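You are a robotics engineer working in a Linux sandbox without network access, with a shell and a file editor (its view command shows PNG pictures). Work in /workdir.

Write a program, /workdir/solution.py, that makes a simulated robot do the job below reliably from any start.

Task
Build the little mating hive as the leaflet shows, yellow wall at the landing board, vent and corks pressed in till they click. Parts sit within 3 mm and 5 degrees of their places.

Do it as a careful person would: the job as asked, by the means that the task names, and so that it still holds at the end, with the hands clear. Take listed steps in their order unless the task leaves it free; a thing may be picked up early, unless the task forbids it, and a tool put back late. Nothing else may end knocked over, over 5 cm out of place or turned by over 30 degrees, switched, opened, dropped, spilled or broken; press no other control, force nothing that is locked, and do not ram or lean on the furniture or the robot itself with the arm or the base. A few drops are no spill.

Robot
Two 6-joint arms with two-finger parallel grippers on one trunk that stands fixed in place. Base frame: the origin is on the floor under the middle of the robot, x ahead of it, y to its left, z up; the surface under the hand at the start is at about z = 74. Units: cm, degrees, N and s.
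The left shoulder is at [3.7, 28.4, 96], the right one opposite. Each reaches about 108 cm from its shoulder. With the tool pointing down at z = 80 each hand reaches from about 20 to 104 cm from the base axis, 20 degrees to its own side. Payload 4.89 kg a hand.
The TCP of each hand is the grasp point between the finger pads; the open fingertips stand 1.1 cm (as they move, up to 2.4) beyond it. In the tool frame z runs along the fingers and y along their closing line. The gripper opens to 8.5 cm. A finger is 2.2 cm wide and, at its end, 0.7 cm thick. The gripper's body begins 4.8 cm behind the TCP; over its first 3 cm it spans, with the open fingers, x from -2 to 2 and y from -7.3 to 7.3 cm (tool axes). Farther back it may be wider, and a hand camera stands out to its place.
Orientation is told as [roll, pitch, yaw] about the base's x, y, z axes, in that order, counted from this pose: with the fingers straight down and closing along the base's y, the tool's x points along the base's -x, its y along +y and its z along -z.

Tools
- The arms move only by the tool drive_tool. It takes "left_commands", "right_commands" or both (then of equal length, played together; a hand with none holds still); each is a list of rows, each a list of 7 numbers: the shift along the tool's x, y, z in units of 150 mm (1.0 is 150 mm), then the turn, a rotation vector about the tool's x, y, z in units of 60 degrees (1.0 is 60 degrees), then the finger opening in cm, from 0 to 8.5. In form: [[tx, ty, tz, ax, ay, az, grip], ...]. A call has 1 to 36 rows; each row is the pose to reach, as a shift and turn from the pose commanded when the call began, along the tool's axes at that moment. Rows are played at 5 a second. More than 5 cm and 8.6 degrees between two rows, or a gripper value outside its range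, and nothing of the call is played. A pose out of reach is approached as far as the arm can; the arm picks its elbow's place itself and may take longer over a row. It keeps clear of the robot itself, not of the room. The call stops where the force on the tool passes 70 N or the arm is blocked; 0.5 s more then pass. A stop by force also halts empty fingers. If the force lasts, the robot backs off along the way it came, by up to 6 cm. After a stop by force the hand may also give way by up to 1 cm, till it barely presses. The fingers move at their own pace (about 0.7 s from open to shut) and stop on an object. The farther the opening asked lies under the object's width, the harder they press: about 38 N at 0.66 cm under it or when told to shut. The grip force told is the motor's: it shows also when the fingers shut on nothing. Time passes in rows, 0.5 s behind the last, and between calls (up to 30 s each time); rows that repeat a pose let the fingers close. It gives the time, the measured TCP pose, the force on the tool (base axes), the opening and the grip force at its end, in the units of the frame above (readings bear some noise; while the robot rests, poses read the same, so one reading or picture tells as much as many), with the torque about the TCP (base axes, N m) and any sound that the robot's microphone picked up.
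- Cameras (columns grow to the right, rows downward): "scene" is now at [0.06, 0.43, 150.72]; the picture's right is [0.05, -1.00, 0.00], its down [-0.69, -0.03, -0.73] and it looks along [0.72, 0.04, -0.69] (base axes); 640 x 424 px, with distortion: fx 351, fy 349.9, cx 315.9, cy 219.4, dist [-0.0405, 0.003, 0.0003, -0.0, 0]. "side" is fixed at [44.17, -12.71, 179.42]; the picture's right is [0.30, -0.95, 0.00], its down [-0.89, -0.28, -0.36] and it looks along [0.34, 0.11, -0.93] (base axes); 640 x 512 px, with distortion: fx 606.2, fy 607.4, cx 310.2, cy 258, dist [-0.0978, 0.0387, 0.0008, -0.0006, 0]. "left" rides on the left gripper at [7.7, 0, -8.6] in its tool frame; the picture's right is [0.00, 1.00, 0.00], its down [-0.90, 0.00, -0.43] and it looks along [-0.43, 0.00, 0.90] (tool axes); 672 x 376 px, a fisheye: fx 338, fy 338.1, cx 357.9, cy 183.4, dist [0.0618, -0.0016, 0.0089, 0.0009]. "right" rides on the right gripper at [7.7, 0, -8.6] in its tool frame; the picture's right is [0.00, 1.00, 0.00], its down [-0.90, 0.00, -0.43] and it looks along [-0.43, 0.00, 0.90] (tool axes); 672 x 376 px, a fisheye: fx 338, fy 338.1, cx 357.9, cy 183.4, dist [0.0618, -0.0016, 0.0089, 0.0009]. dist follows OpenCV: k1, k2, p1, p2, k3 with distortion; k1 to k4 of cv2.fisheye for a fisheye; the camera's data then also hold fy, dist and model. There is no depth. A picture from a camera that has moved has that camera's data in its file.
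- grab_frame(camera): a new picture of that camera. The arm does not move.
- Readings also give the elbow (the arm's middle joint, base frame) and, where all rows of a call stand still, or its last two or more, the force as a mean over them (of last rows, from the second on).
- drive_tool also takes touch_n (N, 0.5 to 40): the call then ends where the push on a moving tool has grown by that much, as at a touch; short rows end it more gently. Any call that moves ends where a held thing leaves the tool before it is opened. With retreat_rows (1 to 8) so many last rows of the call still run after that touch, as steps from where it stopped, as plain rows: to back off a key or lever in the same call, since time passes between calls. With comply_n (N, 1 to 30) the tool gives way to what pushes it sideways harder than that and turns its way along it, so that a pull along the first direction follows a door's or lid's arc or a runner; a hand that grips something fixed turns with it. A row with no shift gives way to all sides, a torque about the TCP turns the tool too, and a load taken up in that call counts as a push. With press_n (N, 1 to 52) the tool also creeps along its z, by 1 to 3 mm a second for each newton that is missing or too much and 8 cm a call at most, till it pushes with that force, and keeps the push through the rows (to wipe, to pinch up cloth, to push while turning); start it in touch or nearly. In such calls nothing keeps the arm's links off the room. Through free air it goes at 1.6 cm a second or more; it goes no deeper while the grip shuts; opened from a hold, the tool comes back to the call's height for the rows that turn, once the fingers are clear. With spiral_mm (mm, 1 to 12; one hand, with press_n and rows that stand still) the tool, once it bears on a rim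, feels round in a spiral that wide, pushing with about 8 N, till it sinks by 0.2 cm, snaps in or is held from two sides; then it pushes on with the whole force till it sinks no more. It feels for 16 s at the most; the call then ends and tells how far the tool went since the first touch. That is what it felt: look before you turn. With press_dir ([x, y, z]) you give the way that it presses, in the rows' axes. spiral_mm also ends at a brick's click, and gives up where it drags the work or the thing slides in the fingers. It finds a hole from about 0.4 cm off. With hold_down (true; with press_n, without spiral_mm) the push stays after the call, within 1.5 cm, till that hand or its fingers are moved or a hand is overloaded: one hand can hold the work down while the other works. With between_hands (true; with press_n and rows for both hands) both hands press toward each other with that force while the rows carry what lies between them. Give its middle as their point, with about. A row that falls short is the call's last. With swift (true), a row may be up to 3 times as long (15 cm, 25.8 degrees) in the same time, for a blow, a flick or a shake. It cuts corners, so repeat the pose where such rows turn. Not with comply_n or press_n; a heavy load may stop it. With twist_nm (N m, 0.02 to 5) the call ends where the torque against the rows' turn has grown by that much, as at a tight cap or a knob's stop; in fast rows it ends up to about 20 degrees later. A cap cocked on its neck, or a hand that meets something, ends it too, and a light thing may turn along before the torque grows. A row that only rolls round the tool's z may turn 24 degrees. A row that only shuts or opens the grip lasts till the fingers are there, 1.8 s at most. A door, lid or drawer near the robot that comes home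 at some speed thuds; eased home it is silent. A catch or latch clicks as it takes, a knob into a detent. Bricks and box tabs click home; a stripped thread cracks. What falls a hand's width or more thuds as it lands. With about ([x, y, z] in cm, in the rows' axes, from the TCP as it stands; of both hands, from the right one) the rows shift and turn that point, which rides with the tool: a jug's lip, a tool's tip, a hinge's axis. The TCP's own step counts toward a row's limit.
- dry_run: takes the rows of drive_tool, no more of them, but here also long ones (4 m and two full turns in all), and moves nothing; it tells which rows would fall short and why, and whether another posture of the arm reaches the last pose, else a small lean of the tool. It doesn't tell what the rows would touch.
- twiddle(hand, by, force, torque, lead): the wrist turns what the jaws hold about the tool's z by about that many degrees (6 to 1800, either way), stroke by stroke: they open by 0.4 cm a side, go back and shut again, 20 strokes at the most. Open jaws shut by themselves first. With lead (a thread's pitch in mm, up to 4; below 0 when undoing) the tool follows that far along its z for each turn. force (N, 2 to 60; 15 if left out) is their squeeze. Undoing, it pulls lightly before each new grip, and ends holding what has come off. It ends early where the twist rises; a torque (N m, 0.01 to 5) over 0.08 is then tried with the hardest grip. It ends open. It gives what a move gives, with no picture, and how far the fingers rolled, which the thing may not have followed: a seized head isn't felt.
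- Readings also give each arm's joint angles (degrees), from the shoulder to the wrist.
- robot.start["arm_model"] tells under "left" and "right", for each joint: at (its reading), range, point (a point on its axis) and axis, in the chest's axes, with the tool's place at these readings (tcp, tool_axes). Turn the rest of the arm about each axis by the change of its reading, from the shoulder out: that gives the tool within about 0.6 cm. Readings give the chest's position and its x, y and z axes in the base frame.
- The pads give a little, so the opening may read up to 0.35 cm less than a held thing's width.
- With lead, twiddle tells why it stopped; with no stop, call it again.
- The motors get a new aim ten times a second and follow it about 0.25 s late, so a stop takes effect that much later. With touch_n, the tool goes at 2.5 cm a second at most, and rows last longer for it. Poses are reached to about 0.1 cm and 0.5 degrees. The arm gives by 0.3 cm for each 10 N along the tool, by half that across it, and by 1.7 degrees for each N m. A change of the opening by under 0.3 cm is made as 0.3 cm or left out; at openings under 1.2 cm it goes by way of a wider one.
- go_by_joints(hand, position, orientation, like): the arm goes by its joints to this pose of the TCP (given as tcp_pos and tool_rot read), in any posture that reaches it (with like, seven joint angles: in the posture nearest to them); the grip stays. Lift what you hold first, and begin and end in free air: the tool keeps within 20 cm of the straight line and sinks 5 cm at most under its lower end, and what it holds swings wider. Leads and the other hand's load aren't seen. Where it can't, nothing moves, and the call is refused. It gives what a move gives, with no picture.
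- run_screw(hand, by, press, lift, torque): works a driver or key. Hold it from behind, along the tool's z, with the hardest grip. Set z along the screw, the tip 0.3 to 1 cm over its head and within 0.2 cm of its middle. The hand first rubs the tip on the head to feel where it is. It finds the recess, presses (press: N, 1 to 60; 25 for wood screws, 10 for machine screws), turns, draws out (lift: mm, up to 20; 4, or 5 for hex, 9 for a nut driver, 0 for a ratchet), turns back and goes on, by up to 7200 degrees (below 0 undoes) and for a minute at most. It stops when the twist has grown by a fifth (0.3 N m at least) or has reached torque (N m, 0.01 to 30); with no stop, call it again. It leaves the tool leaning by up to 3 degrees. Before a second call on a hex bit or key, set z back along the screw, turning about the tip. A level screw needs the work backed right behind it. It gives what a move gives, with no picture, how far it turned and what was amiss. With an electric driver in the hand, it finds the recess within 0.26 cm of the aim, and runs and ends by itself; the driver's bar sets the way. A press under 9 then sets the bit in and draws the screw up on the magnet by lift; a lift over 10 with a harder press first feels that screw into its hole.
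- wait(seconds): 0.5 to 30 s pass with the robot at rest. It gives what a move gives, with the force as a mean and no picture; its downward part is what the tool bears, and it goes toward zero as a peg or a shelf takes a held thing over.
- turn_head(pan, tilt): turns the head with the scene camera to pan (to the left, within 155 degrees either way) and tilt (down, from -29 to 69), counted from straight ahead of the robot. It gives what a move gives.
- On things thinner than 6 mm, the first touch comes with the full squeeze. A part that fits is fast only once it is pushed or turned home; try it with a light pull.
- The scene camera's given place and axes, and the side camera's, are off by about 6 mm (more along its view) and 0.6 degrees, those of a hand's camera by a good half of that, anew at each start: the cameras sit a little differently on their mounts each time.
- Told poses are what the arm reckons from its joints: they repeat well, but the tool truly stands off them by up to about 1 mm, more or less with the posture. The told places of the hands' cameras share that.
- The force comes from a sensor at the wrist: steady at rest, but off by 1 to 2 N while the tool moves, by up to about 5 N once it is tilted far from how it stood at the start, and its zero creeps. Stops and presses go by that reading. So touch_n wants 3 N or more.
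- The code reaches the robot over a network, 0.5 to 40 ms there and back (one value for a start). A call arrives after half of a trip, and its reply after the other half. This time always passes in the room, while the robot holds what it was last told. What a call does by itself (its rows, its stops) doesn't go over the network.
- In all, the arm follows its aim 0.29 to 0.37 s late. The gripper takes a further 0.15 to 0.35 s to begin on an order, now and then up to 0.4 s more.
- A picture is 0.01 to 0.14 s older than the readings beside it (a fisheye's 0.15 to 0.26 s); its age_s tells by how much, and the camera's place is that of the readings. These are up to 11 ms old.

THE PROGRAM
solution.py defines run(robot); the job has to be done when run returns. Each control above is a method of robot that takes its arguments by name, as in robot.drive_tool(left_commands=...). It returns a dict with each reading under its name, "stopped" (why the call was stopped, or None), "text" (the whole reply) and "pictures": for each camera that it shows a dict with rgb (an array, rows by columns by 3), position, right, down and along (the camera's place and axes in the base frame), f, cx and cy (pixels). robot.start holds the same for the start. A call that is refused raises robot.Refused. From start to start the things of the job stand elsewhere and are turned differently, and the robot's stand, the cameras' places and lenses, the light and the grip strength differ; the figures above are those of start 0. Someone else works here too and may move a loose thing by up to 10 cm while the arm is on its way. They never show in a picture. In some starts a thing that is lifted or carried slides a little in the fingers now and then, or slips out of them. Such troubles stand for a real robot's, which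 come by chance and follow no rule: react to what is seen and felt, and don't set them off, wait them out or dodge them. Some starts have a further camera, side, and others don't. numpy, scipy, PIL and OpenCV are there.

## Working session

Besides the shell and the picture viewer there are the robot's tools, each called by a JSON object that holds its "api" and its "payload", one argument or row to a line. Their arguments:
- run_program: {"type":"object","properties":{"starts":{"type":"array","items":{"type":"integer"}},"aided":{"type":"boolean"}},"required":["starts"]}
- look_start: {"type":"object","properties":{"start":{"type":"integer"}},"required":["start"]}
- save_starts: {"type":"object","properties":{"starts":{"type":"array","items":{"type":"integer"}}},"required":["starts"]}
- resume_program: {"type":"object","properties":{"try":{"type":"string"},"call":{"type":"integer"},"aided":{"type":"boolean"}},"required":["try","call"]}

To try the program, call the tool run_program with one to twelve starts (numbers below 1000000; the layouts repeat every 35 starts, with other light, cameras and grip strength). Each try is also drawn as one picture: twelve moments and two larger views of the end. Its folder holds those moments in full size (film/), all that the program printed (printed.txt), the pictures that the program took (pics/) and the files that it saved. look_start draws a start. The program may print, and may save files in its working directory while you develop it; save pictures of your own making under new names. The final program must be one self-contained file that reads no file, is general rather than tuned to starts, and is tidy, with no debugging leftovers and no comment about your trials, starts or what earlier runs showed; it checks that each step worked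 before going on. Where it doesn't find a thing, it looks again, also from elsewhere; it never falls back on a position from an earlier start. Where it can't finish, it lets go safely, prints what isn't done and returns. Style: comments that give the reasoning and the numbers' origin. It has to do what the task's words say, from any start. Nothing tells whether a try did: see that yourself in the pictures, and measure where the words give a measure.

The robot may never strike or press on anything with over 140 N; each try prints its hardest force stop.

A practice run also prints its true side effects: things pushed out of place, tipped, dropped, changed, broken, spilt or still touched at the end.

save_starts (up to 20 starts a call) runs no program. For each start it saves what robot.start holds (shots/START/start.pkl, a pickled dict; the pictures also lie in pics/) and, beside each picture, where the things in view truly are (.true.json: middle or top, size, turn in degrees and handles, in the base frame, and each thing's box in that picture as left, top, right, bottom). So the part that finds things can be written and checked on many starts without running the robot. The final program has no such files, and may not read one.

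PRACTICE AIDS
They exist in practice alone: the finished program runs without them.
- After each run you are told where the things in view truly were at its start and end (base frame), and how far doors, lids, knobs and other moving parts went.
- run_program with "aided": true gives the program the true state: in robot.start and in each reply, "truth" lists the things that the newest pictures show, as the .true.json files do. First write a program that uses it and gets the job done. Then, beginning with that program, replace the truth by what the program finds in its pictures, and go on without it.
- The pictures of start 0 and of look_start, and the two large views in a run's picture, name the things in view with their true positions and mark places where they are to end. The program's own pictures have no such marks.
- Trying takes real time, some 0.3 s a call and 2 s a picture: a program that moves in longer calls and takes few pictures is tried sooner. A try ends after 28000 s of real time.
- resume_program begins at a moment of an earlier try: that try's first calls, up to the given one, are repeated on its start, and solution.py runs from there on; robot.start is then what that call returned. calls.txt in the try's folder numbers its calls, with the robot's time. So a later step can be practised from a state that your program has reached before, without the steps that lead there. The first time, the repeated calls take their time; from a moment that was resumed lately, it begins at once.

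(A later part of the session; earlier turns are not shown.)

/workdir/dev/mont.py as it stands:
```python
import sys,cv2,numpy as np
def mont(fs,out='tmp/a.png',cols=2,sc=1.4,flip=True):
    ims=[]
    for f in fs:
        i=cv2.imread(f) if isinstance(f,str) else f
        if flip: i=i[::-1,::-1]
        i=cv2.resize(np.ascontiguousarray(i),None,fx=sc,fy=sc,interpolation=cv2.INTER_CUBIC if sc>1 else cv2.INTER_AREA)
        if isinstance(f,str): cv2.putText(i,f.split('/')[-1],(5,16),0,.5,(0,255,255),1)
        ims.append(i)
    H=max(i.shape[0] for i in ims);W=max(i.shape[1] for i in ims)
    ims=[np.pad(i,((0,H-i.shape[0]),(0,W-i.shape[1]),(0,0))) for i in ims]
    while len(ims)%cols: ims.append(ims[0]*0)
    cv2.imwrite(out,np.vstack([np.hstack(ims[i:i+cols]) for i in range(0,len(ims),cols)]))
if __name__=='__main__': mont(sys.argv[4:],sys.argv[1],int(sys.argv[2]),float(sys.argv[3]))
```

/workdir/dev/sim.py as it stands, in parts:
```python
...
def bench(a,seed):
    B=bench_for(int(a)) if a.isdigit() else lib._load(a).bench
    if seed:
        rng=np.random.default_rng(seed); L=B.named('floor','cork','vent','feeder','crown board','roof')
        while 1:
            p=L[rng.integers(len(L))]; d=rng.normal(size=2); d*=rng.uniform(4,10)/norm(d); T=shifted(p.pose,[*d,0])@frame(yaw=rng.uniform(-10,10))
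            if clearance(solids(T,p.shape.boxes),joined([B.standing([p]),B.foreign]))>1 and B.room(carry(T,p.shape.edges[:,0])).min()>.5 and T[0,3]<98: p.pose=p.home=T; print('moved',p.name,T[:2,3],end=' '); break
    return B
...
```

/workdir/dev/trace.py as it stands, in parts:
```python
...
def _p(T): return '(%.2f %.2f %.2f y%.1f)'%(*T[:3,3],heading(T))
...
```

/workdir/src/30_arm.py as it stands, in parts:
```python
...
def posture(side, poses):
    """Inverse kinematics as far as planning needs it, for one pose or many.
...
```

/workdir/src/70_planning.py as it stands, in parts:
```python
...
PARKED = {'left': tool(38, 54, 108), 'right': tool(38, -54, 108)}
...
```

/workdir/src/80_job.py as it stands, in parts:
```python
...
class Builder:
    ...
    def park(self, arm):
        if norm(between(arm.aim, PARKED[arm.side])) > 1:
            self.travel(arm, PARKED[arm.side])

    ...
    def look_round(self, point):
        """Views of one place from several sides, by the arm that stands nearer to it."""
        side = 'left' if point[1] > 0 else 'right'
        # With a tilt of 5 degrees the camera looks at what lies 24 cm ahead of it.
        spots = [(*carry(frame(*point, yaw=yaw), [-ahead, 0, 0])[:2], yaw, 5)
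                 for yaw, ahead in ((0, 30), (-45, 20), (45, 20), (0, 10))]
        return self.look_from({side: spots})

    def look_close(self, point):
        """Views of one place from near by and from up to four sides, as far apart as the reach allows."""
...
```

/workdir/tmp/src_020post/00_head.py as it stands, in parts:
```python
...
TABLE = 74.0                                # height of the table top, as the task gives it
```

```bash
cd /workdir && cat dev/simfall.py dev/sim.py dev/x_drop.py dev/x_skip.py dev/trace.py dev/build.py; ls tmp/falls | wc -l; cat tmp/hard.txt | head
```

```text
"""dev: recovery planning on tmp/falls states: simfall.py [-v] files..."""
from drop import *
import io,contextlib
class SimR(Sim):
    def recheck(s): pass
    def search(s,part):
        if part not in s.bench.parts: s.bench.parts.append(part)
        s.astray.remove(part)
    def fall(s,part):
        T=settle(part.shape,raised(part.pose,.03),[0,0,0],s.bench.obstacles([part]))
        if T is None: raise SystemError('off table')
        part.pose=T; s.notes.append('->%.0f'%lean_of(T))
    def let_go(s,arm,place):
        part=s.held(arm); Builder.let_go(s,arm,place)
        if part.fallen(): s.fall(part)
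    def drag(s,part,*a): s.notes.append('DRAG'); Builder.drag(s,part,*a); s.fall(part)
    def take(s,part,plan):
        s.notes.append('%s%s%.1f'%('P' if isinstance(plan.grip,Pinch) else 'g',plan.side[0],plan.cost)); return Builder.take(s,part,plan)
def start(f):
    B,q=lib._load(f); S=SimR(renewb(B.bench)); S.built=B.built; S.hive=B.hive
    for a in S.arms.values(): a.aim=a.pose=PARKED[a.side]
    return S,q
def one(f):
    S,q=start(f); t=time.time(); d='%s %s %.0f'%(f.split('/')[-1][:-4],str(q.middle().round(0)).replace('.','').replace('  ',' '),lean_of(q.pose)); S.astray.append(q); r='FAIL'
    for k in range(2):
        try:
            S.recover()
            if q.name=='floor' or STEPS[S.built][0]!=q.name: S.site_floor()
            else: S.build_in()
            r='ok'; break
        except (Trouble,SystemError) as e:
            S.notes.append(str(e)[:30])
            if 'cannot get hold' in str(e) or isinstance(e,SystemError): break
    return r,'%s %s %.0fs %s'%(r,d,time.time()-t,' '.join(n for n in S.notes if 'NOWATCH' not in n))
if __name__=='__main__':
    from multiprocessing import Pool
    for r,l in Pool(2).imap(one,sys.argv[1:]): print(l,flush=True)
"""dev: planning-only simulation (perfect perception), python dev/sim.py LAYOUT|ckfile [seed]"""
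from lib import *
import lib
class SimArm(Arm):
    def __init__(s,side,B):
        s.side,s.B=side,B; s.holding=0.; s.heard=set(); s.aim=s.pose=tool(55,25 if side=='left' else -25,108); s.opening=s.gap=8.5; s.stopped=s.force=None
    def play(s,poses,opening=None,**o):
        if opening is not None: s.opening=s.gap=opening
        for p in poses:
            d=between(s.aim,p); assert norm(d[:3])<5 and norm(d[3:])<8.6,d
            if spare_reach(s.side,p)<-.45: s.B.notes.append('REACH %.1f'%spare_reach(s.side,p))
            s.aim=s.pose=p
        if 'press_n' in o: s.heard.add('snap')
        return True
    def grasp(s,w): s.holding=s.gap=w; return True
class Sim(Builder):
    def __init__(s,bench):
        s.bench=bench; s.arms={k:SimArm(k,s) for k in SIDES}; s.hive=bench.named('floor')[0]; s.built=0; s.astray=[]; s.notes=[]
    def look(s,arm): return None
    def look_at_hive(s,arms,covered):
        if len(arms)<2: s.notes.append('NOWATCH%d'%s.built)
        return []
    def confirm(s,*a): pass
    def check_hold(s,*a): pass
    def recheck(s): raise SystemError
    def seat_pose(s,v,n,seat): return s.hive.pose@seat
    def lower(s,arm,goal): arm.move(goal); return 0
    def feel_in(s,arm,seat,e,drop=0,lean=None): arm.move(raised(seat,drop)@inverse(s.held(arm).pose)); return True
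    def take(s,part,plan):
        g=plan.grip.pose; t=np.degrees(np.arccos(-g[2,2]))
        if s.built>=len(STEPS) or STEPS[s.built][0]!=part.name or t>20 or plan.drop or plan.cost>3: s.notes.append('%s:%s%.0f%s/%.1f'%(part.name[:5],plan.side[0],t,' d%.1f'%plan.drop if plan.drop else '',plan.cost))
        return Builder.take(s,part,plan)
def bench(a,seed):
    B=bench_for(int(a)) if a.isdigit() else lib._load(a).bench
    if seed:
        rng=np.random.default_rng(seed); L=B.named('floor','cork','vent','feeder','crown board','roof')
        while 1:
            p=L[rng.integers(len(L))]; d=rng.normal(size=2); d*=rng.uniform(4,10)/norm(d); T=shifted(p.pose,[*d,0])@frame(yaw=rng.uniform(-10,10))
            if clearance(solids(T,p.shape.boxes),joined([B.standing([p]),B.foreign]))>1 and B.room(carry(T,p.shape.edges[:,0])).min()>.5 and T[0,3]<98: p.pose=p.home=T; print('moved',p.name,T[:2,3],end=' '); break
    return B
if __name__=='__main__':
  seed=int(sys.argv[1])
  for a in sys.argv[2:]:
    S=Sim(bench(a,seed and seed+int(a))); t=time.time()
    try:
        S.site_floor(); t1=time.time()-t; S.notes.append('site '+lib._p(S.hive.pose)+' %.0fs'%t1)
        while S.built<len(STEPS): S.build_in()
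        [S.clear_off(a) for a in S.arms.values()]; r='ok'
    except Trouble as e: r='FAIL '+str(e)
    print(a,r,'%.0fs'%(time.time()-t),*S.notes,flush=True)
# dev only: lets the held part go after 6..16 cm of carry. DROP_P: chance per take, DROP_NAMES: parts, DROP_MAX per part
DROP_P=globals().get('DROP_P',0.4); DROP_NAMES=globals().get('DROP_NAMES'); DROP_MAX=globals().get('DROP_MAX',1); DROP_RANGE=globals().get('DROP_RANGE',(6,16))
_rng=np.random.default_rng(int(_time.time()*1000)%100000); _grasp0,_play0,_take0=Arm.grasp,Arm.play,Builder.take; _DUE={}; _CUR=[None]; _DONE={}
def _take(s,part,plan):
    _CUR[0]=part; return _take0(s,part,plan)
def _grasp(s,width):
    ok=_grasp0(s,width); p=_CUR[0]; _DUE.pop(s.side,None)
    if ok and (not DROP_NAMES or p.name in DROP_NAMES) and _DONE.get(id(p),0)<DROP_MAX:
        _DONE[id(p)]=_DONE.get(id(p),0)+1
        if _rng.random()<DROP_P: _DUE[s.side]=_rng.uniform(*DROP_RANGE)
    return ok
def _play(s,poses,opening=None,**o):
    if s.holding and s.side in _DUE and not o:
        run=np.cumsum(norm(np.diff([p[:3,3] for p in [s.aim,*poses]],axis=0)))
        if run[-1]>_DUE[s.side]:
            k=int(np.argmax(run>_DUE[s.side])); w=s.holding; s.holding=0.0; _w('INDUCED DROP',_CUR[0].name,'due %.1f'%_DUE.pop(s.side))
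            use=poses[:k+3]; use+=[use[-1]]*(k+5-len(use))
            rows=[between(s.aim,p) for p in use]
            cmd=[[*map(float,r[:3]/15),*map(float,r[3:]/60),0.0 if i<k else min(8.5,w+.8)] for i,r in enumerate(rows)]
            s.note(s.robot.drive_tool(**{s.side+'_commands':cmd})); s.aim=s.pose if s.stopped else use[-1]
            _play0(s,[s.aim],0)
            if s.gap>w-.35: s.holding=s.gap; _w('  still held'); return _play0(s,line(s.side,s.aim,poses[-1],2.0))
            raise Trouble('the part slipped out of the %s hand'%s.side)
        _DUE[s.side]-=run[-1]
    return _play0(s,poses,opening,**o)
Builder.take,Arm.grasp,Arm.play=_take,_grasp,_play
# dev only: drop settings; a part whose recovery fails is skipped
DROP_P=0.45; DROP_RANGE=(9,36); DROP_NAMES=[n for n in SHAPES if n!='floor']
def _persist(s,step):
    same=0; last=None
    for attempt in range(8):
        try:
            if attempt and s.hive: s.recover()
            return step()
        except FAULTS as t:
            TRACE('TROUBLE',s,t); same=same+1 if str(t)==last else 0; last=str(t)
            if 'cannot find' in last or same>=(1 if 'cannot get' in last else 2): break
    name,seat=STEPS[s.built]; _w('NOTE SKIPPED',name)
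    if step!=s.build_in or name in('yellow wall','white wall','crown board'): raise Trouble('gave up')
    s.empty_hands(); bad=[p for p in s.bench.parts if p.fallen() or p in s.astray]
    if not bad and not s.astray: bad=[s.bench.nearest(name,s.hive.pose@seat)]
    for p in bad: s.bench.parts.remove(p); s.bench.racks.append(p.solids())
    s.astray.clear(); s.built+=1
Builder.persist=_persist
import time as _time, pickle as _pickle, traceback as _tb, io as _io
np.set_printoptions(suppress=True,linewidth=200,precision=2)
LOG=[]; _N=[0]; _T0=_time.time(); _CALLS=[0]; _TRUTH=[None]
def _w(*a):
    with open('log.txt','a') as f: print('%3d'%_CALLS[0],*a,file=f)
def _p(T): return '(%.2f %.2f %.2f y%.1f)'%(*T[:3,3],heading(T))
_CL=('Builder','Arm','Bench','Part','Shape','View','Grip','Plan','Pinch')
class _P(_pickle.Pickler):
    def persistent_id(s,o):
        if isinstance(o,type) and o.__name__ in _CL: return ('class',o.__name__)
        if isinstance(o,_Robot): return ('robot',)
        if isinstance(o,Shape):
            for k,v in SHAPES.items():
                if v is o: return ('shape',k)
        if isinstance(o,np.ndarray) and o.ndim==3 and o.shape[0]>300 and o.shape[2]==3 and o.shape[1]>300:
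            return ('png',cv2.imencode('.png',o)[1].tobytes()) if o.dtype==np.uint8 else ('none',)
def _load(f,robot=None):
    class U(_pickle.Unpickler):
        def persistent_load(s,p):
            return {'class':lambda:globals()[p[1]],'robot':lambda:robot,'shape':lambda:SHAPES[p[1]],'none':lambda:None,
                    'png':lambda:cv2.imdecode(np.frombuffer(p[1],np.uint8),1)}[p[0]]()
    return U(open(f,'rb')).load()
def _dump(o,f):
    with open(f,'wb') as h: _P(h).dump(o)
_NAMES={'floor':'hive floor','yellow wall':'yellow front wall','white wall':'white long wall','end wall':'end wall','frame':'comb frame','excluder':'queen excluder','feeder':'feeder tub','gate':'entrance gate','crown board':'crown board','roof':'hive roof','vent':'vent insert','cork':'cork stopper'}
def _truth(name,T):
    th=_TRUTH[0]
    if not th: return ''
    th=th['things'] if isinstance(th,dict) else th
    sh=SHAPES[name]; c=carry(T,(sh.low+sh.high)/2)
    if name=='floor': c=carry(T,[0,-1.5,6.9])
    ts=[t for t in th if t.get('name')==_NAMES[name]]
    if not ts: return 'no truth'
    t=min(ts,key=lambda t:norm(np.array(t['centre'])-c))
    return 'TRUE-est %s yaw %.1f tilt %s (est %.1f) z %s'%(T[:3,:3].T@(np.array(t['centre'])-c),(t['yaw']-heading(T)+45)%90-45,t.get('tilt'),np.degrees(np.arccos(min(1,T[2,2]))),t['foot_top_z'])
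def TRACE(kind,B,*a):
    if kind=='sight':
        views,part,before=a; view=views[0]; _N[0]+=1
        _w('  sight#%d'%_CALLS[0],part.name,'held' if part.arm else '','sup %.2f hits %d'%(part.support,part.hits)+' +'*(len(views)>1),between(before,part.pose),_truth(part.name,part.seen_from(view)))
        _dump((B,views,part,before),'v%03d_%s.pkl'%(_CALLS[0],part.name.replace(' ','_')))
    elif kind=='surveyed': _dump(B,'surveyed.pkl'); _w('SURVEY',[x.mount for x in B.arms.values()],['%s %.2f'%(p.name[:4],p.support) for p in B.bench.parts])
    elif kind=='off seat':
        th=_TRUTH[0]; th=th and (th['things'] if isinstance(th,dict) else th); name,seat=STEPS[B.built]; e=''
        fl=[t for t in th or [] if t['name']=='hive floor']; ts=[t for t in th or [] if t['name']==_NAMES[name]]
        if fl and ts:
            F=frame(*fl[0]['centre'],fl[0]['yaw'])@frame(0,1.5,-6.9); sh=SHAPES[name]; c=carry(seat,(sh.low+sh.high)/2)
            t=min(ts,key=lambda t:norm(carry(inverse(F),t['centre'])-c)); e='TRUE %s yaw %.1f tilt %s'%(carry(inverse(F),t['centre'])-c,(t['yaw']-fl[0]['yaw']+45)%90-45,t.get('tilt'))
        _w('   off seat %.2f'%a[0],name,e)
    elif kind=='guess': g=a[0]; _w('  guess',g.name,g.middle(),'up',g.pose[:3,2],'sup %.2f hits %d'%(g.support,g.hits),_truth(g.name,g.pose))
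    elif kind=='close': _dump((B,*a,_TRUTH[0]),'close%03d.pkl'%_CALLS[0])
    elif kind=='views': _dump((B,*a),'views%03d.pkl'%_CALLS[0])
    elif kind=='step': _dump(B,'ck%03d.pkl'%_CALLS[0]); _w('STEP',*a,'t=%.0f'%(_time.time()-_T0))
    elif kind=='plan':
        part,plan=a; g=plan.grip.pose
        _w('PLAN',part.name,_p(part.pose),plan.side,'grip',g[:3,3],'tilt %.0f'%np.degrees(np.arcsin(g[2,0])) if type(plan.grip) is Grip else 'PINCH w%.1f along %s close %s; world along %s'%(plan.grip.width,g[:3,2],g[:3,1],(part.pose@g)[:3,2]),'drop',plan.drop,'cost %.1f'%plan.cost)
    elif kind=='site': _w('SITE',_p(a[0]),[p.name for p in a[1]])
    elif kind=='TROUBLE' and not isinstance(a[0],Trouble): _w('TROUBLE',_tb.format_exc())
    elif kind=='text': _w('  ',[l for l in a[0].text.split('\n') if not any(k in l for k in('tcp_pos','joint','elbow','chest','head','torque','rot')) and not l.startswith('left_' if a[0].side=='right' else 'right_')])
    else: _w('  ',kind,*[round(float(x),2) if isinstance(x,(float,np.floating)) else x for x in a])
class _Robot:
    def __init__(s,r): s.r=r; s.start=r.start; s.Refused=r.Refused
    def __getattr__(s,k):
        def call(**kw):
            _CALLS[0]+=1; out=getattr(s.r,k)(**kw)
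            if out.get('truth'): _TRUTH[0]=out['truth']
            with open('replies.txt','a') as f: print(_CALLS[0],k,{a:(len(b) if 'commands' in a else b) for a,b in kw.items()},out['text'].replace('\n',' | '),file=f)
            snd=[l for l in out['text'].split('\n') if any(w in l.lower() for w in('sound','click','thud','heard'))]
            if snd: _w('   SOUND',[x[:160] for x in snd])
            if out.get('stopped') and 'changed by' not in str(out['stopped']): _w('   STOP',out['stopped'])
            return out
        return call
_run=run; _Builder=Builder
def run(robot):
    global Builder
    robot=_Robot(robot)
    if RESUME:
        B=_load(RESUME,robot); _CALLS[0]=int(RESUME[-7:-4]) if RESUME[-8]=='k' else int(RESUME[-8:-4])
        _Builder.__new__=lambda cls,*a: B if a and a[0] is robot else object.__new__(cls)
        _Builder.__init__=lambda s,r: None
    try: _run(robot)
    except Exception: _w(_tb.format_exc()); print(_tb.format_exc()[-600:])
    _w('END t=%.0f'%(_time.time()-_T0))
"""dev: concatenates src/*.py (and optionally dev tails; a .pkl argument is a checkpoint to resume) into solution.py"""
import sys,glob,os
def source(*args):
    ck=[os.path.abspath(a) for a in args if a.endswith('.pkl')]; tails=[a for a in args if a.endswith('.py')]
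    s=''.join(open(f).read() for f in sorted(glob.glob('/workdir/src/*.py')))
    if tails: return s+'\n\nRESUME=%r\n'%(ck[0] if ck else None)+''.join('\n\n'+open(t).read() for t in tails)
    return ''.join(l for l in s.splitlines(True) if not l.strip().startswith(('TRACE(','LOG.append(')))
if __name__=='__main__':
    s=source(*sys.argv[1:]); compile(s,'solution.py','exec'); open('/workdir/solution.py','w').write(s); print(len(s.splitlines()),'lines')
241
tmp/falls/endwall_24_5_11.pkl
tmp/falls/endwall_27_5_11.pkl
tmp/falls/endwall_31_5_10.pkl
tmp/falls/endwall_31_5_11.pkl
tmp/falls/endwall_4_3_10.pkl
tmp/falls/endwall_8_5_11.pkl
tmp/falls/excluder_24_10_11.pkl
tmp/falls/floor_27_2_11.pkl
tmp/falls/frame_10_10_11.pkl
tmp/falls/frame_10_11_11.pkl
```

```bash
cd /workdir && ls tmp/falls | sed 's/_.*//' | sort | uniq -c; ls -t tmp/*.txt | head; cat dev/lib.py | head -80; cat dev/drop.py
```

```text
     25 cork
     36 crownboard
     19 endwall
     12 excluder
     16 feeder
     36 floor
     13 frame
     10 gate
     36 roof
     14 vent
     12 whitewall
     12 yellowwall
tmp/o0.txt
tmp/o1.txt
tmp/big.txt
tmp/hard.txt
tmp/sf1.txt
tmp/d2.txt
tmp/d1.txt
tmp/sim_a.txt
tmp/es.txt
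tmp/simB.txt
import sys,glob,json,pickle,time
sys.path.insert(0,'/workdir/dev')
for _f in sorted(glob.glob('/workdir/src/*.py')): exec(compile(open(_f).read(),_f,'exec'),globals())
from mont import mont
np.set_printoptions(suppress=True,linewidth=200,precision=2)
class FakeArm:
    def __init__(s,side): s.side=side; s.mount=np.zeros(6)
def survey_views(run):
    log=pickle.load(open(f'/workdir/runs/{run}/log.pkl','rb')); fs=sorted(glob.glob(f'/workdir/runs/{run}/pics/*.png')); fs=[f for f in fs if '/000_' not in f]
    arms={s:FakeArm(s) for s in('left','right')}; V=[]
    for (side,p,pose,gap,truth),f in zip(log,fs):
        a=arms[side]; a.pose=pose; a.gap=gap; p['rgb']=cv2.imread(f)[:,:,::-1].copy(); V.append(View(a,p))
    return V,arms
NAMES={'hive floor':('floor',0),'yellow front wall':('yellow wall',0),'white long wall':('white wall',0),'end wall':('end wall',90),'comb frame':('frame',90),'queen excluder':('excluder',90),'feeder tub':('feeder',90),'entrance gate':('gate',0),'crown board':('crown board',0),'hive roof':('roof',0),'vent insert':('vent',0),'cork stopper':('cork',0)}
def truth_parts(things):
    o=[]
    for t in things:
        n,dy=NAMES[t['name']]; T=frame(t['centre'][0],t['centre'][1],t['foot_top_z'][0],t['yaw']+dy)
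        if n=='floor': T=T@frame(0,1.5,0)
        if n=='yellow wall': T=T@frame(0,.4,0)
        o.append(Part(n,T))
    return o
LAY=pickle.load(open('/workdir/tmp/lay.pkl','rb'))
def overlay(view,parts,z=2,scenery=None,extra=(),crop=False,col=(0,0,255)):
    im=cv2.resize(view.picture['rgb'][:,:,::-1],None,fx=z,fy=z,interpolation=cv2.INTER_CUBIC); U=[]
    for p in parts:
        e,w=visible_edges(view,p,scenery(view,p) if scenery else view.hands)
        for u in view.project(carry(p.seen_from(view),e[:,0])) if len(e) else []:
            cv2.circle(im,tuple(np.round(((u+.5)*z-.5)*8).astype(int)),6,col,-1,cv2.LINE_AA,3); U.append(u)
    for T,bx in extra:
        for u in view.project(carry(T,Shape(bx).edges[:,0])): cv2.circle(im,tuple(np.round(((u+.5)*z-.5)*8).astype(int).clip(-99999,99999)),5,(0,255,0),-1,cv2.LINE_AA,3)
    if crop and U:
        U=np.array(U); a=np.maximum((U.min(0)-15)*z,0).astype(int); b=((U.max(0)+15)*z).astype(int); im=im[a[1]:b[1],a[0]:b[0]]
    return im
LOG=[]; Part.credit=1.0
def renewb(b):
    for p in b.parts:
        if p.name!='floor': p.shape=SHAPES[p.name]
        else: p.shape.middle,p.shape.radius=SHAPES['floor'].middle,SHAPES['floor'].radius
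    if not hasattr(b,'front'): b.front=AREA[0][0]+CELL*np.median((b.margins>0)[(b.margins>0).any(1)].argmax(1))-.6; b.racks={p:solids(p.home,RACKS[p.name]) for p in b.racks}
    if isinstance(b.racks,dict): b.racks=list(b.racks.values())
    return b
def bench_for(s):
    import os
    for f in sorted(glob.glob(f'/workdir/runs/*_start{s}/surveyed.pkl'))[-1:]: return renewb(_load(f).bench)
    if os.path.exists(f'/workdir/tmp/bench{s}.pkl'):
        B=pickle.load(open(f'/workdir/tmp/bench{s}.pkl','rb'))
        for p in B.parts: p.home,p.grip,p.clicked=p.pose,None,False
        return renewb(B)
    B=Bench(); B.parts=truth_parts(LAY[s]); g=B.named('gate')[0].pose[:2,3]-[65.2,-9]
    for p in B.parts:
        if p.name in RACKS: B.racks.append(solids(p.pose,RACKS[p.name]))
    c=np.stack(np.meshgrid(*(np.arange(a,b,CELL) for a,b in zip(*AREA))),-1)
    B.margins=np.clip(np.minimum(c[...,0]-56.9-g[0],54+g[1]-c[...,1]),0,None)
    B.foreign=solids(np.eye(4),[box(100+g[0],112,-1+g[1],35+g[1],74,102),box(99+g[0],112,-70+g[1],-35+g[1],74,102)])
    rng=np.random.default_rng(s)
    while 1:
        p=Part('cork',frame(rng.uniform(61,72)+g[0],rng.uniform(-20,35)+g[1],74))
        if clearance(p.solids(),B.standing(),5)>4: B.parts.append(p); B.front=56.9+g[0]; return B
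_t=open('/workdir/dev/trace.py').read(); exec(_t[:_t.index('_run=run')],globals())
def TRACE(*a): pass
def fixview(view,B=None):
    view.image=cv2.GaussianBlur(view.picture['rgb'].astype(np.float32),(0,0),0.6)
    if not hasattr(view,'tools'): view.tools={view.arm:view.tool}; view.hands=solids(view.tool,hand_boxes(view.gap)[:-1]); view.mount=np.zeros(6)
    view.usable=np.pad(np.ones(np.subtract(view.image.shape[:2], 14), np.uint8), 7)
    view.tool=view.tools[view.arm]; return view
def loadv(f,many=False):
    B,views,part,before=_load(f); views=[fixview(v) for v in (views if isinstance(views,list) else [views])]
    return B,views if many else views[0],part,before
def run_views(run,first=0,last=9999,gap=8.53):
    """Views from a run's pics folder (tool pose from the camera's told pose)."""
    import re
    s=int(run.split('start')[-1]); arms={k:FakeArm(k) for k in SIDES}; nom={}; V=[]
    def pic(f):
        p=json.load(open(f)); p['rgb']=cv2.imread(f[:-4]+'png')[:,:,::-1].copy(); return p
    ck=sorted(glob.glob(f'/workdir/runs/{run}/ck*.pkl'))
    for k,a in arms.items():
        a.pose,a.gap=np.eye(4),gap; t=View(a,pic(f'/workdir/runs/{run}/pics/000_{k}.json'),[a]).told
        st=pickle.load(open(f'/workdir/shots/{s}/start.pkl','rb')); r=st[k+'_tool_rot']
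        nom[k]=inverse(frame(*st[k+'_tcp_pos'],r[2],r[1],r[0])@DOWN)@t
"""dev: crude rigid-body drop (penalty contacts) + generator of fallen states: drop.py SEED N layouts... -> tmp/falls/*.pkl"""
from sim import *
import lib,os
def _pts(rows,step=.6):
    P=[]
    for r in rows:
        A=r[6:].reshape(3,3)
        for k in range(3):
            t=np.linspace(-1,1,int(2*r[3+k]/step)+2)
            for a,b in itertools.product((-1,1),(-1,1)):
                L=np.zeros((len(t),3)); L[:,k]=t; L[:,(k+1)%3]=a; L[:,(k+2)%3]=b; P.append(r[:3]+(L*r[3:6])@A)
    return np.vstack(P) if P else np.zeros((0,3))
def _hit(P,rows):
    if not len(P) or not len(rows): return np.zeros((0,3)),np.zeros((0,3)),np.zeros(0)
    A=rows[:,6:].reshape(-1,3,3); L=np.einsum('mij,nmj->nmi',A,P[:,None]-rows[:,:3]); D=rows[:,3:6]-abs(L)
    n,m=np.nonzero(D.min(2)>0); k=D[n,m].argmin(1)
    return P[n],A[m,k]*np.sign(L[n,m,k])[:,None],D[n,m,k]
def settle(shape,pose,vel,obst,spin=np.zeros(3),T=1.6,mu=.55):
    own=solids(np.eye(4),shape.opaque); vol=own[:,3:6].prod(1); com=vol@own[:,:3]/vol.sum()
    P=shape.edges[dot(shape.edges[:,2],shape.edges[:,3])<.5][::2,0] if shape.round else np.unique(_pts(own,1.0).round(2),axis=0)
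    I=np.zeros((3,3))
    for r,v in zip(own,vol/vol.sum()): d=r[:3]-com; I+=v*(np.diag((r[3:6]@r[3:6]-r[3:6]**2)/3)+d@d*np.eye(3)-np.outer(d,d))
    Ii=np.linalg.inv(I); own[:,:3]-=com; P=P-com; x=carry(pose,com); R=pose[:3,:3].copy(); v=np.array(vel,float); w=np.array(spin,float)
    table=obst[:,3:6].max(1)>40; OP=_pts(obst[~table&(norm(obst[:,:2]-x[:2])<45)]); rad=norm(P).max()+1.5; last=x+99; t=0; calm=0
    while t<T and x[2]>TABLE-6:
        if norm(x-last)>1: last=x.copy(); near=obst[norm(np.maximum(abs(np.einsum('mij,mj->mi',obst[:,6:].reshape(-1,3,3),x-obst[:,:3]))-obst[:,3:6],0))<rad]; op=OP[norm(OP-x)<rad]
        dt=min(2e-3,.06/(norm(v)+norm(w)*rad+1)); t+=dt; v[2]-=981*dt
        p1,n1,d1=_hit(P@R.T+x,near); p2,n2,d2=_hit((op-x)@R,own)
        r=np.vstack([p1-x,p2@R.T]); n=np.vstack([n1,-n2@R.T]); d=np.r_[d1,d2]
        if len(d):
            if len(d)>8:
                k=np.unique(np.r_[d.argmax(),r.argmin(0),r.argmax(0),(r[:,0]+r[:,1]).argmax(),(r[:,0]+r[:,1]).argmin(),(r[:,0]-r[:,1]).argmax(),(r[:,0]-r[:,1]).argmin()]); r,n,d=r[k],n[k],d[k]
            W=R@Ii@R.T; X=np.cross(r[:,None],np.eye(3)).transpose(0,2,1); J=np.concatenate([np.tile(np.eye(3),(len(d),1,1)),-X],2)
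            Mi=block_diag(np.eye(3),W); B=J@Mi; K=B@J.transpose(0,2,1); kn=np.einsum('ni,nij,nj->n',n,K,n); kt=np.linalg.norm(K,2,axis=(1,2))
            u=np.r_[v,w]; vn0=dot(J@u,n); goal=np.maximum(np.minimum(np.maximum(d-.02,0)*.1/dt,4),-.15*vn0*(vn0<-20)); ln=np.zeros(len(d)); lt=np.zeros((len(d),3))
            for _ in range(3):
                for i in range(len(d)):
                    c=J[i]@u; a=max(0,ln[i]+(goal[i]-c@n[i])/kn[i]); b=lt[i]-(c-(c@n[i])*n[i])/kt[i]; m=np.sqrt(b@b)
                    if m>mu*a: b*=mu*a/m
                    u+=((a-ln[i])*n[i]+b-lt[i])@B[i]; ln[i],lt[i]=a,b
            v,w=u[:3],u[3:]*(1-3*dt)
        x=x+v*dt; R=cv2.Rodrigues(w*dt)[0]@R; calm=calm+dt if norm(v)+norm(w)*rad<3 else 0
        if calm>.08: break
    if x[2]<TABLE-3: return None
    out=np.eye(4); out[:3,:3]=R; out[:3,3]=x-R@com; sq=squared(shape,out)
    if norm(between(sq,out)[3:])<1.5:
        ly=shape.on_table(sq); out=ly if abs(ly[2,3]-sq[2,3])<(.5 if shape is SHAPES['floor'] else .15) else sq
    return out
if __name__=='__main__':
  seed,N=int(sys.argv[1]),int(sys.argv[2]); os.makedirs('tmp/falls',exist_ok=True)
  for a in sys.argv[3:]:
    rng=np.random.default_rng(seed*100+int(a)); S=Sim(bench(a,0)); C=[]; play0=SimArm.play
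    def play(s,poses,opening=None,**o):
        p=S.held(s)
        if p and s.holding:
            if not C or C[-1][0] is not p or C[-1][3]!=S.built: C.append((p,[],None,S.built)); S._f='tmp/falls/_%s_%d.pkl'%(a,len(C)); S2=copy.copy(S); S2.__class__=Builder; S2.arms={}; ar=p.arm; p.arm=None; lib._dump((S2,p),S._f); p.arm=ar
            C[-1][1].extend(q@p.pose for q in poses)
        return play0(s,poses,opening,**o)
    SimArm.play=play; S.site_floor()
    while S.built<len(STEPS): S.build_in()
    SimArm.play=play0
    for k,(p,path,_,built) in enumerate(C,1):
        f='tmp/falls/_%s_%d.pkl'%(a,k); P=np.array(path)[:,:3,3]; ok=[i for i in range(1,len(P)) if 1.5<norm(P[i,:2]-P[0,:2])<32 and norm(P[i]-P[i-1])>.5 and P[i,2]>P[i-1,2]-.1]
        for j in range(N if ok else 0):
            if rng.random()>{'frame':.4,'end wall':.8}.get(p.name,1) or p.name not in os.environ.get('NAMES',p.name): continue
            B,q=lib._load(f); i=rng.choice(ok); t=time.time(); u=rng.random(); start=shifted(path[i],u*(P[i-1]-P[i]))
            T=settle(q.shape,start,(P[i]-P[i-1])*4,B.bench.obstacles([q]),rng.normal(size=3)*.7)
            if T is None: print(a,q.name,'OFF TABLE from',start[:3,3],flush=True); continue
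            q.pose=T; print(a,q.name,q.middle(),'lean %.0f'%lean_of(T),'%.0fs'%(time.time()-t),flush=True)
            lib._dump((B,q),'tmp/falls/%s_%s_%d_%d%d.pkl'%(q.name.replace(' ',''),a,k,seed,j))
        os.remove(f)
```

```bash
cd /workdir && ls tmp/falls/*_1[0-9].pkl | wc -l; cat py; (nohup ./py dev/simfall.py $(ls tmp/falls/*_1[0-9].pkl) > tmp/sf2.txt 2>&1 &) ; sleep 1; grep -c ok tmp/sf1.txt; wc -l tmp/sf1.txt; cat > dev/routes.py <<'E'
"""dev: can the arm get from each close-look spot back to PARKED?"""
from sim import *
class L(Sim):
    def look(s,arm):
        s.n+=1
        keep=arm.aim
        try: s.park(arm)
        except Trouble as e: s.bad+=1; print('  BAD',arm.side,lib._p(keep),posture(arm.side,keep)[:3],flush=True)
        arm.aim=arm.pose=keep
        return 0
rng=np.random.default_rng(int(sys.argv[1]))
for a in sys.argv[2:]:
    S=L(bench(a,0)); S.n=S.bad=0; few=0
    for k in range(12):
        p=np.array([rng.uniform(58,104),rng.uniform(-55,60),TABLE+rng.uniform(.5,5)])
        try:
            n=len(S.look_close(p)); few+=n<3
            if n<2: print('  few',p,n)
            S.look_round(p[:2]); [S.park(x) for x in S.arms.values()]
        except Trouble as e:
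            print('  FAIL',p,e)
            for x in S.arms.values(): x.aim=x.pose=PARKED[x.side]
    print(a,S.n,S.bad,'few',few,flush=True)
E
timeout 550 ./py dev/routes.py 1 4 9 16 27
```

```text
169
#!/bin/bash
cd /workdir; PYTHONPATH=/workdir/dev:$PYTHONPATH PYTHONDONTWRITEBYTECODE=1 OMP_NUM_THREADS=1 OPENBLAS_NUM_THREADS=1 exec python3 "$@"
149
169 tmp/sf1.txt
  few [101.64 -19.14  76.4 ] 1
  few [102.24  28.35  76.94] 1
4 78 0 few 2
9 89 0 few 0
16 83 0 few 1
  few [103.82 -27.03  75.66] 1
  few [102.7   34.09  78.06] 1
27 78 0 few 2
```

```bash
cd /workdir && sed -i "s/^DROP_P=0.45; DROP_RANGE=(9,36); DROP_NAMES=.*/DROP_P=0.35; DROP_RANGE=(5,36); DROP_NAMES=list(SHAPES)/" dev/x_skip.py && head -3 dev/x_skip.py && ./py dev/build.py dev/trace.py dev/x_skip.py dev/x_drop.py && cat dev/sumd.py dev/sum.py; sleep 400; cut -d' ' -f1 tmp/sf2.txt | sort | uniq -c
```

```text
# dev only: drop settings; a part whose recovery fails is skipped
DROP_P=0.35; DROP_RANGE=(5,36); DROP_NAMES=list(SHAPES)
def _persist(s,step):
2432 lines
"""dev: one line per drop: sumd.py RUN"""
import sys,glob,re
for d in sorted(glob.glob('/workdir/runs/%s_*'%sys.argv[1]),key=lambda d:int(d.split('start')[-1].split('_')[0])):
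    L=open(d+'/log.txt').read().split('\n'); print('==',d.split('/')[-1],L[-2]); cur=[]
    def flush():
        if any(not c.startswith(('g','ok')) for c in cur[1:]): print('  ',*cur)
    for l in L:
        n=l.split()[0] if l.strip() else ''
        if 'STEP' in l: flush(); cur=[n+' '+' '.join(l.split()[3:-1])+':']
        elif 'INDUCED' in l: cur.append('DROP@'+n)
        elif 'PLAN' in l: cur.append('P@'+n if 'PINCH' in l else 'g')
        elif ' guess ' in l:
            m=re.search(r'sup ([\d.]+).*TRUE-est \[(.*?)\].*tilt (\d+) \(est ([\d.]+)',l)
            if m: e=sum(float(x)**2 for x in m[2].split())**.5; cur.append('[s%s e%.1f %s/%.0f]'%(m[1],e,m[3],float(m[4])))
            else: cur.append('[s%s ?]'%re.search(r'sup ([\d.]+)',l)[1])
        elif ' drag ' in l: cur.append('DRAG@'+n)
        elif 'TROUBLE' in l and not (cur and cur[-1].startswith('DROP')): cur.append('<%s %s>'%(n,l.split('TROUBLE')[1].strip()[:45]))
        elif 'SKIPPED' in l: cur.append('**SKIPPED**')
        elif 'STOP' in l and 'left the tool' not in l: cur.append('<%s %s>'%(n,l.split('STOP')[1][:70]))
        elif 'off seat' in l and float(l.split()[3])<1: cur.append('ok')
    flush()
import sys,glob,re
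for d in sorted(glob.glob('/workdir/runs/%s_*'%sys.argv[1]),key=lambda d:int(d.split('start')[-1].split('_')[0])):
    try: L=open(d+'/log.txt').read().split('\n')
    except FileNotFoundError: print(d,'no log'); continue
    print('==',d.split('/')[-1],[l for l in L if 'STEP' in l][-1:],L[-2])
    step=''; nb=0; last=''
    for l in L:
        if 'STEP' in l: 
            if nb>5: print('    many probes',step,nb)
            step=' '.join(l.split()[2:-1]); nb=0
        if 'PLAN' in l: last=l.split('PLAN')[1].split('(')[0]
        if 'bears' in l: nb+=1
        if any(k in l for k in('TROUBLE','Traceback','Error','thud','found','tried','NOTE')) or ('STOP' in l): print('  ',last,re.sub(r' +',' ',l)[:170])
        m=re.search(r'off seat ([\d.]+)',l)
        if m and float(m[1])>.7: print('  ',step,l.strip())
     12 FAIL
    157 ok
```

{"api": "run_program", "payload": {
  "starts": [122,123,124,125,126,127],
  "aided": true
}}

```text
start 122: the program ran to its end; ended at 2335 s after 840 calls; force stops 0; side effects: nuc cork on the floor; picture: runs/022_start122/film.png
truly, at the start (base frame, cm): hive floor middle [84.3, 15.6, 80.9], turned -85.0 degrees; yellow front wall middle [84.2, -5.3, 79.3], turned 180.0 degrees; white long wall middle [84.2, -1.1, 79.3], turned -180.0 degrees; end wall middle [77.8, -9.9, 79.3], turned -90.0 degrees; end wall middle [90.6, -9.9, 79.3], turned -90.0 degrees; comb frame middle [87.0, -16.8, 80.0], turned -90.0 degrees; comb frame middle [87.0, -20.4, 80.0], turned -90.0 degrees; comb frame middle [87.0, -24.0, 80.0], turned -90.0 degrees; comb frame middle [87.0, -27.6, 80.0], turned -90.0 degrees; queen excluder middle [75.8, -22.2, 79.4], turned 0.0 degrees; feeder tub middle [69.0, -19.6, 78.7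], turned 165.0 degrees; entrance gate middle [65.2, 1.0, 77.2], turned -90.0 degrees; crown board middle [78.4, 36.3, 75.1], turned 3.0 degrees; hive roof middle [77.6, 54.9, 76.9], turned -7.0 degrees; vent insert middle [69.5, 23.9, 75.0], turned -147.0 degrees; cork stopper middle [67.7, 17.1, 75.0], turned -108.0 degrees
truly, at the end (base frame, cm): hive floor middle [64.4, -32.6, 80.9], turned -90.0 degrees; yellow front wall middle [59.8, -32.5, 80.4], turned -90.0 degrees; white long wall middle [71.7, -32.5, 80.4], turned -90.0 degrees; end wall middle [65.9, -43.1, 80.4], turned -90.0 degrees; end wall middle [66.0, -22.1, 80.4], turned -90.0 degrees; comb frame middle [66.1, -33.9, 81.4], turned -90.0 degrees; comb frame middle [66.1, -30.8, 81.5], turned -90.0 degrees; comb frame middle [65.9, -24.3, 81.0], turned -90.0 degrees; comb frame middle [65.8, -26.9, 81.4], turned -90.0 degrees; queen excluder middle [65.9, -32.2, 76.9], turned 119.0 degrees; feeder tub middle [65.8, -40.2, 80.3], turned -89.0 degrees; entrance gate middle [59.5, -29.0, 78.4], turned -90.0 degrees; crown board middle [76.0, 23.4, 75.1], turned 18.0 degrees; hive roof middle [77.6, 54.9, 76.9], turned -7.0 degrees; vent insert middle [66.0, -29.2, 75.9], turned -79.0 degrees; cork stopper middle [66.1, -14.6, 1.5], turned -146.0 degrees
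gave up
Not built in: crown board, cork, cork, roof

start 123: the program ran to its end; ended at 1026 s after 356 calls; force stops 0; side effects: none; picture: runs/022_start123/film.png
truly, at the start (base frame, cm): hive floor middle [82.6, 14.0, 80.9], turned -91.0 degrees; yellow front wall middle [84.2, -5.3, 79.3], turned 180.0 degrees; white long wall middle [84.2, -1.1, 79.3], turned -180.0 degrees; end wall middle [77.8, -9.9, 79.3], turned -90.0 degrees; end wall middle [90.6, -9.9, 79.3], turned -90.0 degrees; comb frame middle [87.0, -16.8, 80.0], turned -90.0 degrees; comb frame middle [87.0, -20.4, 80.0], turned -90.0 degrees; comb frame middle [87.0, -24.0, 80.0], turned -90.0 degrees; comb frame middle [87.0, -27.6, 80.0], turned -90.0 degrees; queen excluder middle [75.8, -22.2, 79.4], turned 0.0 degrees; feeder tub middle [65.2, -13.8, 78.7], turned -168.0 degrees; entrance gate middle [65.2, 1.0, 77.2], turned -90.0 degrees; crown board middle [78.0, 35.6, 75.1], turned -6.0 degrees; hive roof middle [78.5, 53.7, 76.9], turned -5.0 degrees; vent insert middle [66.9, 19.4, 75.0], turned -109.0 degrees; cork stopper middle [63.2, 13.1, 75.0], turned -116.0 degrees
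truly, at the end (base frame, cm): hive floor middle [64.5, -29.6, 80.9], turned -90.0 degrees; yellow front wall middle [84.2, -5.3, 79.3], turned 180.0 degrees; white long wall middle [74.3, -49.4, 78.8], turned -1.0 degrees; end wall middle [66.0, -40.0, 80.4], turned -90.0 degrees; end wall middle [65.9, -19.1, 80.4], turned -90.0 degrees; comb frame middle [87.0, -16.8, 80.0], turned -90.0 degrees; comb frame middle [87.0, -20.4, 80.0], turned -90.0 degrees; comb frame middle [87.0, -24.0, 80.0], turned -90.0 degrees; comb frame middle [87.0, -27.6, 80.0], turned -90.0 degrees; queen excluder middle [75.8, -22.2, 79.4], turned 0.0 degrees; feeder tub middle [84.9, -39.1, 78.7], turned -90.0 degrees; entrance gate middle [65.2, 1.0, 77.2], turned -90.0 degrees; crown board middle [78.0, 35.6, 75.1], turned -6.0 degrees; hive roof middle [78.5, 53.7, 76.9], turned -5.0 degrees; vent insert middle [66.0, -26.1, 75.9], turned -109.0 degrees; cork stopper middle [63.2, 13.1, 75.0], turned -116.0 degrees
gave up
Not built in: white wall, yellow wall, gate, feeder, excluder, frame, frame, frame, frame, crown board, cork, cork, roof

start 124: the program ran to its end; ended at 2229 s after 865 calls; force stops 0; side effects: none; picture: runs/022_start124/film.png
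truly, at the start (base frame, cm): hive floor middle [86.8, 26.4, 80.9], turned -86.0 degrees; yellow front wall middle [84.2, 4.7, 79.3], turned 180.0 degrees; white long wall middle [84.2, 8.9, 79.3], turned -180.0 degrees; end wall middle [77.8, 0.1, 79.3], turned -90.0 degrees; end wall middle [90.6, 0.1, 79.3], turned -90.0 degrees; comb frame middle [87.0, -6.8, 80.0], turned -90.0 degrees; comb frame middle [87.0, -10.4, 80.0], turned -90.0 degrees; comb frame middle [87.0, -14.0, 80.0], turned -90.0 degrees; comb frame middle [87.0, -17.6, 80.0], turned -90.0 degrees; queen excluder middle [75.8, -12.2, 79.4], turned 0.0 degrees; feeder tub middle [70.0, 6.5, 78.7], turned -178.0 degrees; entrance gate middle [65.2, 11.0, 77.2], turned -90.0 degrees; crown board middle [88.0, 47.3, 75.1], turned -3.0 degrees; hive roof middle [83.8, 63.8, 76.9], turned -1.0 degrees; vent insert middle [62.6, 30.3, 75.0], turned -109.0 degrees; cork stopper middle [63.0, 38.1, 75.0], turned -85.0 degrees
truly, at the end (base frame, cm): hive floor middle [64.5, -20.5, 80.9], turned -90.0 degrees; yellow front wall middle [59.9, -20.4, 80.4], turned -90.0 degrees; white long wall middle [71.7, -20.4, 80.4], turned -90.0 degrees; end wall middle [66.0, -30.9, 80.4], turned -90.0 degrees; end wall middle [66.0, -10.0, 80.4], turned -90.0 degrees; comb frame middle [65.9, -18.6, 81.0], turned -90.0 degrees; comb frame middle [66.0, -12.1, 81.0], turned -90.0 degrees; comb frame middle [66.0, -21.8, 81.0], turned -91.0 degrees; comb frame middle [66.0, -15.4, 81.0], turned -90.0 degrees; queen excluder middle [66.0, -24.2, 80.4], turned 90.0 degrees; feeder tub middle [66.0, -27.9, 80.3], turned 90.0 degrees; entrance gate middle [59.5, -17.0, 78.4], turned -90.0 degrees; crown board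 middle [66.0, -20.6, 86.3], turned -90.0 degrees; hive roof middle [66.1, -20.4, 87.7], turned -90.0 degrees; vent insert middle [66.0, -17.1, 75.9], turned -109.0 degrees; cork stopper middle [66.0, -15.6, 86.3], turned -86.0 degrees
solution.py:2337: RuntimeWarning: invalid value encountered in arccos
  return 'TRUE-est %s yaw %.1f tilt %s (est %.1f) z %s'%(T[:3,:3].T@(np.array(t['centre'])-c),(t['yaw']-heading(T)+45)%90-45,t.get('tilt'),np.degrees(np.arccos(min(1,T[2,2]))),t['foot_top_z'])

start 125: the program ran to its end; ended at 1738 s after 718 calls; force stops 0; side effects: none; picture: runs/022_start125/film.png
truly, at the start (base frame, cm): hive floor middle [78.9, 11.2, 80.9], turned -84.0 degrees; yellow front wall middle [84.2, -10.3, 79.3], turned 180.0 degrees; white long wall middle [84.2, -6.1, 79.3], turned -180.0 degrees; end wall middle [77.8, -14.9, 79.3], turned -90.0 degrees; end wall middle [90.6, -14.9, 79.3], turned -90.0 degrees; comb frame middle [87.0, -21.8, 80.0], turned -90.0 degrees; comb frame middle [87.0, -25.4, 80.0], turned -90.0 degrees; comb frame middle [87.0, -29.0, 80.0], turned -90.0 degrees; comb frame middle [87.0, -32.6, 80.0], turned -90.0 degrees; queen excluder middle [75.8, -27.2, 79.4], turned 0.0 degrees; feeder tub middle [66.0, -23.5, 78.7], turned -20.0 degrees; entrance gate middle [65.2, -4.0, 77.2], turned -90.0 degrees; crown board middle [84.2, 31.9, 75.1], turned 0.0 degrees; hive roof middle [82.5, 47.3, 76.9], turned 0.0 degrees; vent insert middle [61.7, 26.7, 75.0], turned -179.0 degrees; cork stopper middle [62.8, 8.6, 75.0], turned -126.0 degrees
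truly, at the end (base frame, cm): hive floor middle [64.6, -35.6, 80.9], turned -90.0 degrees; yellow front wall middle [60.0, -35.7, 80.4], turned -90.0 degrees; white long wall middle [71.9, -35.6, 80.4], turned -90.0 degrees; end wall middle [66.2, -46.0, 80.4], turned -90.0 degrees; end wall middle [66.1, -25.1, 80.4], turned -90.0 degrees; comb frame middle [66.1, -37.0, 81.0], turned -89.0 degrees; comb frame middle [66.1, -33.8, 81.0], turned -89.0 degrees; comb frame middle [66.0, -27.4, 81.0], turned -90.0 degrees; comb frame middle [66.1, -30.6, 81.0], turned -89.0 degrees; queen excluder middle [66.2, -39.5, 80.4], turned 90.0 degrees; feeder tub middle [66.0, -42.9, 80.3], turned -90.0 degrees; entrance gate middle [59.7, -32.2, 78.4], turned -90.0 degrees; crown board middle [66.2, -35.6, 86.3], turned -90.0 degrees; hive roof middle [66.3, -35.4, 87.7], turned -90.0 degrees; vent insert middle [66.1, -32.1, 75.9], turned -179.0 degrees; cork stopper middle [66.2, -40.6, 86.3], turned -124.0 degrees
solution.py:2337: RuntimeWarning: invalid value encountered in arccos
  return 'TRUE-est %s yaw %.1f tilt %s (est %.1f) z %s'%(T[:3,:3].T@(np.array(t['centre'])-c),(t['yaw']-heading(T)+45)%90-45,t.get('tilt'),np.degrees(np.arccos(min(1,T[2,2]))),t['foot_top_z'])

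start 126: the program ran to its end; ended at 1038 s after 347 calls; force stops 0; side effects: none; picture: runs/022_start126/film.png
truly, at the start (base frame, cm): hive floor middle [86.1, 10.9, 80.9], turned 102.0 degrees; yellow front wall middle [84.2, -10.3, 79.3], turned -180.0 degrees; white long wall middle [84.2, -6.1, 79.3], turned -180.0 degrees; end wall middle [77.8, -14.9, 79.3], turned -90.0 degrees; end wall middle [90.6, -14.9, 79.3], turned -90.0 degrees; comb frame middle [87.0, -21.8, 80.0], turned -90.0 degrees; comb frame middle [87.0, -25.4, 80.0], turned -90.0 degrees; comb frame middle [87.0, -29.0, 80.0], turned -90.0 degrees; comb frame middle [87.0, -32.6, 80.0], turned -90.0 degrees; queen excluder middle [75.8, -27.2, 79.4], turned 0.0 degrees; feeder tub middle [65.5, -23.4, 78.7], turned -136.0 degrees; entrance gate middle [65.2, -4.0, 77.2], turned -90.0 degrees; crown board middle [84.2, 31.9, 75.1], turned 0.0 degrees; hive roof middle [82.7, 47.6, 76.9], turned 0.0 degrees; vent insert middle [69.6, -6.9, 75.0], turned 103.0 degrees; cork stopper middle [63.4, 36.4, 75.0], turned 91.0 degrees
truly, at the end (base frame, cm): hive floor middle [64.5, -32.5, 80.9], turned -90.0 degrees; yellow front wall middle [84.3, -10.2, 79.3], turned -180.0 degrees; white long wall middle [86.6, -18.9, 81.7], turned -92.0 degrees; end wall middle [65.9, -43.0, 80.4], turned -90.0 degrees; end wall middle [66.0, -21.9, 80.4], turned -91.0 degrees; comb frame middle [87.0, -23.4, 80.0], turned -87.0 degrees; comb frame middle [87.0, -25.4, 80.0], turned -89.0 degrees; comb frame middle [87.0, -29.0, 80.0], turned -90.0 degrees; comb frame middle [87.0, -32.6, 80.0], turned -90.0 degrees; queen excluder middle [75.9, -27.2, 79.4], turned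 0.0 degrees; feeder tub middle [65.3, 12.0, 78.7], turned -90.0 degrees; entrance gate middle [65.0, -3.9, 77.2], turned -90.0 degrees; crown board middle [84.2, 31.9, 75.1], turned 0.0 degrees; hive roof middle [82.7, 47.6, 76.9], turned 0.0 degrees; vent insert middle [66.0, -29.1, 75.9], turned -139.0 degrees; cork stopper middle [63.4, 36.4, 75.0], turned 91.0 degrees
gave up
Not built in: white wall, yellow wall, gate, feeder, excluder, frame, frame, frame, frame, crown board, cork, cork, roof

start 127: the program ran to its end; ended at 1205 s after 477 calls; force stops 0; side effects: none; picture: runs/022_start127/film.png
truly, at the start (base frame, cm): hive floor middle [88.8, 9.6, 80.9], turned -146.0 degrees; yellow front wall middle [89.2, -10.3, 79.3], turned 180.0 degrees; white long wall middle [90.3, -6.1, 79.3], turned 179.0 degrees; end wall middle [82.8, -14.9, 79.3], turned -90.0 degrees; end wall middle [95.6, -14.9, 79.3], turned -90.0 degrees; comb frame middle [92.0, -21.8, 80.0], turned -90.0 degrees; comb frame middle [92.0, -25.4, 80.0], turned -90.0 degrees; comb frame middle [92.0, -29.0, 80.0], turned -90.0 degrees; comb frame middle [92.0, -32.6, 80.0], turned -90.0 degrees; queen excluder middle [80.8, -27.2, 79.4], turned 0.0 degrees; feeder tub middle [69.5, -24.3, 78.7], turned 73.0 degrees; entrance gate middle [70.2, -4.0, 77.2], turned -90.0 degrees; crown board middle [90.8, 33.1, 75.1], turned 9.0 degrees; hive roof middle [80.3, 51.4, 76.9], turned 178.0 degrees; vent insert middle [70.5, 11.1, 75.0], turned -104.0 degrees; cork stopper middle [75.9, -9.0, 75.0], turned 163.0 degrees
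truly, at the end (base frame, cm): hive floor middle [69.5, -32.5, 80.9], turned -90.0 degrees; yellow front wall middle [64.9, -32.6, 80.4], turned -90.0 degrees; white long wall middle [76.6, -32.5, 80.4], turned -90.0 degrees; end wall middle [70.9, -43.0, 80.4], turned -90.0 degrees; end wall middle [70.9, -22.0, 80.4], turned -90.0 degrees; comb frame middle [92.0, -21.8, 80.0], turned -90.0 degrees; comb frame middle [92.0, -25.4, 80.0], turned -90.0 degrees; comb frame middle [92.0, -29.0, 80.0], turned -90.0 degrees; comb frame middle [92.0, -32.6, 80.0], turned -90.0 degrees; queen excluder middle [80.8, -27.2, 79.4], turned 0.0 degrees; feeder tub middle [89.4, -44.9, 78.7], turned 90.0 degrees; entrance gate middle [74.0, 8.4, 74.2], turned -1.0 degrees; crown board middle [90.8, 33.1, 75.1], turned 9.0 degrees; hive roof middle [80.3, 51.4, 76.9], turned 178.0 degrees; vent insert middle [70.9, -29.1, 75.9], turned 9.0 degrees; cork stopper middle [75.9, -9.0, 75.0], turned 163.0 degrees
the floor has turned in the fingers
cannot set the gate down
cannot set the gate down
Not built in: gate, feeder, excluder, frame, frame, frame, frame, crown board, cork, cork, roof
```

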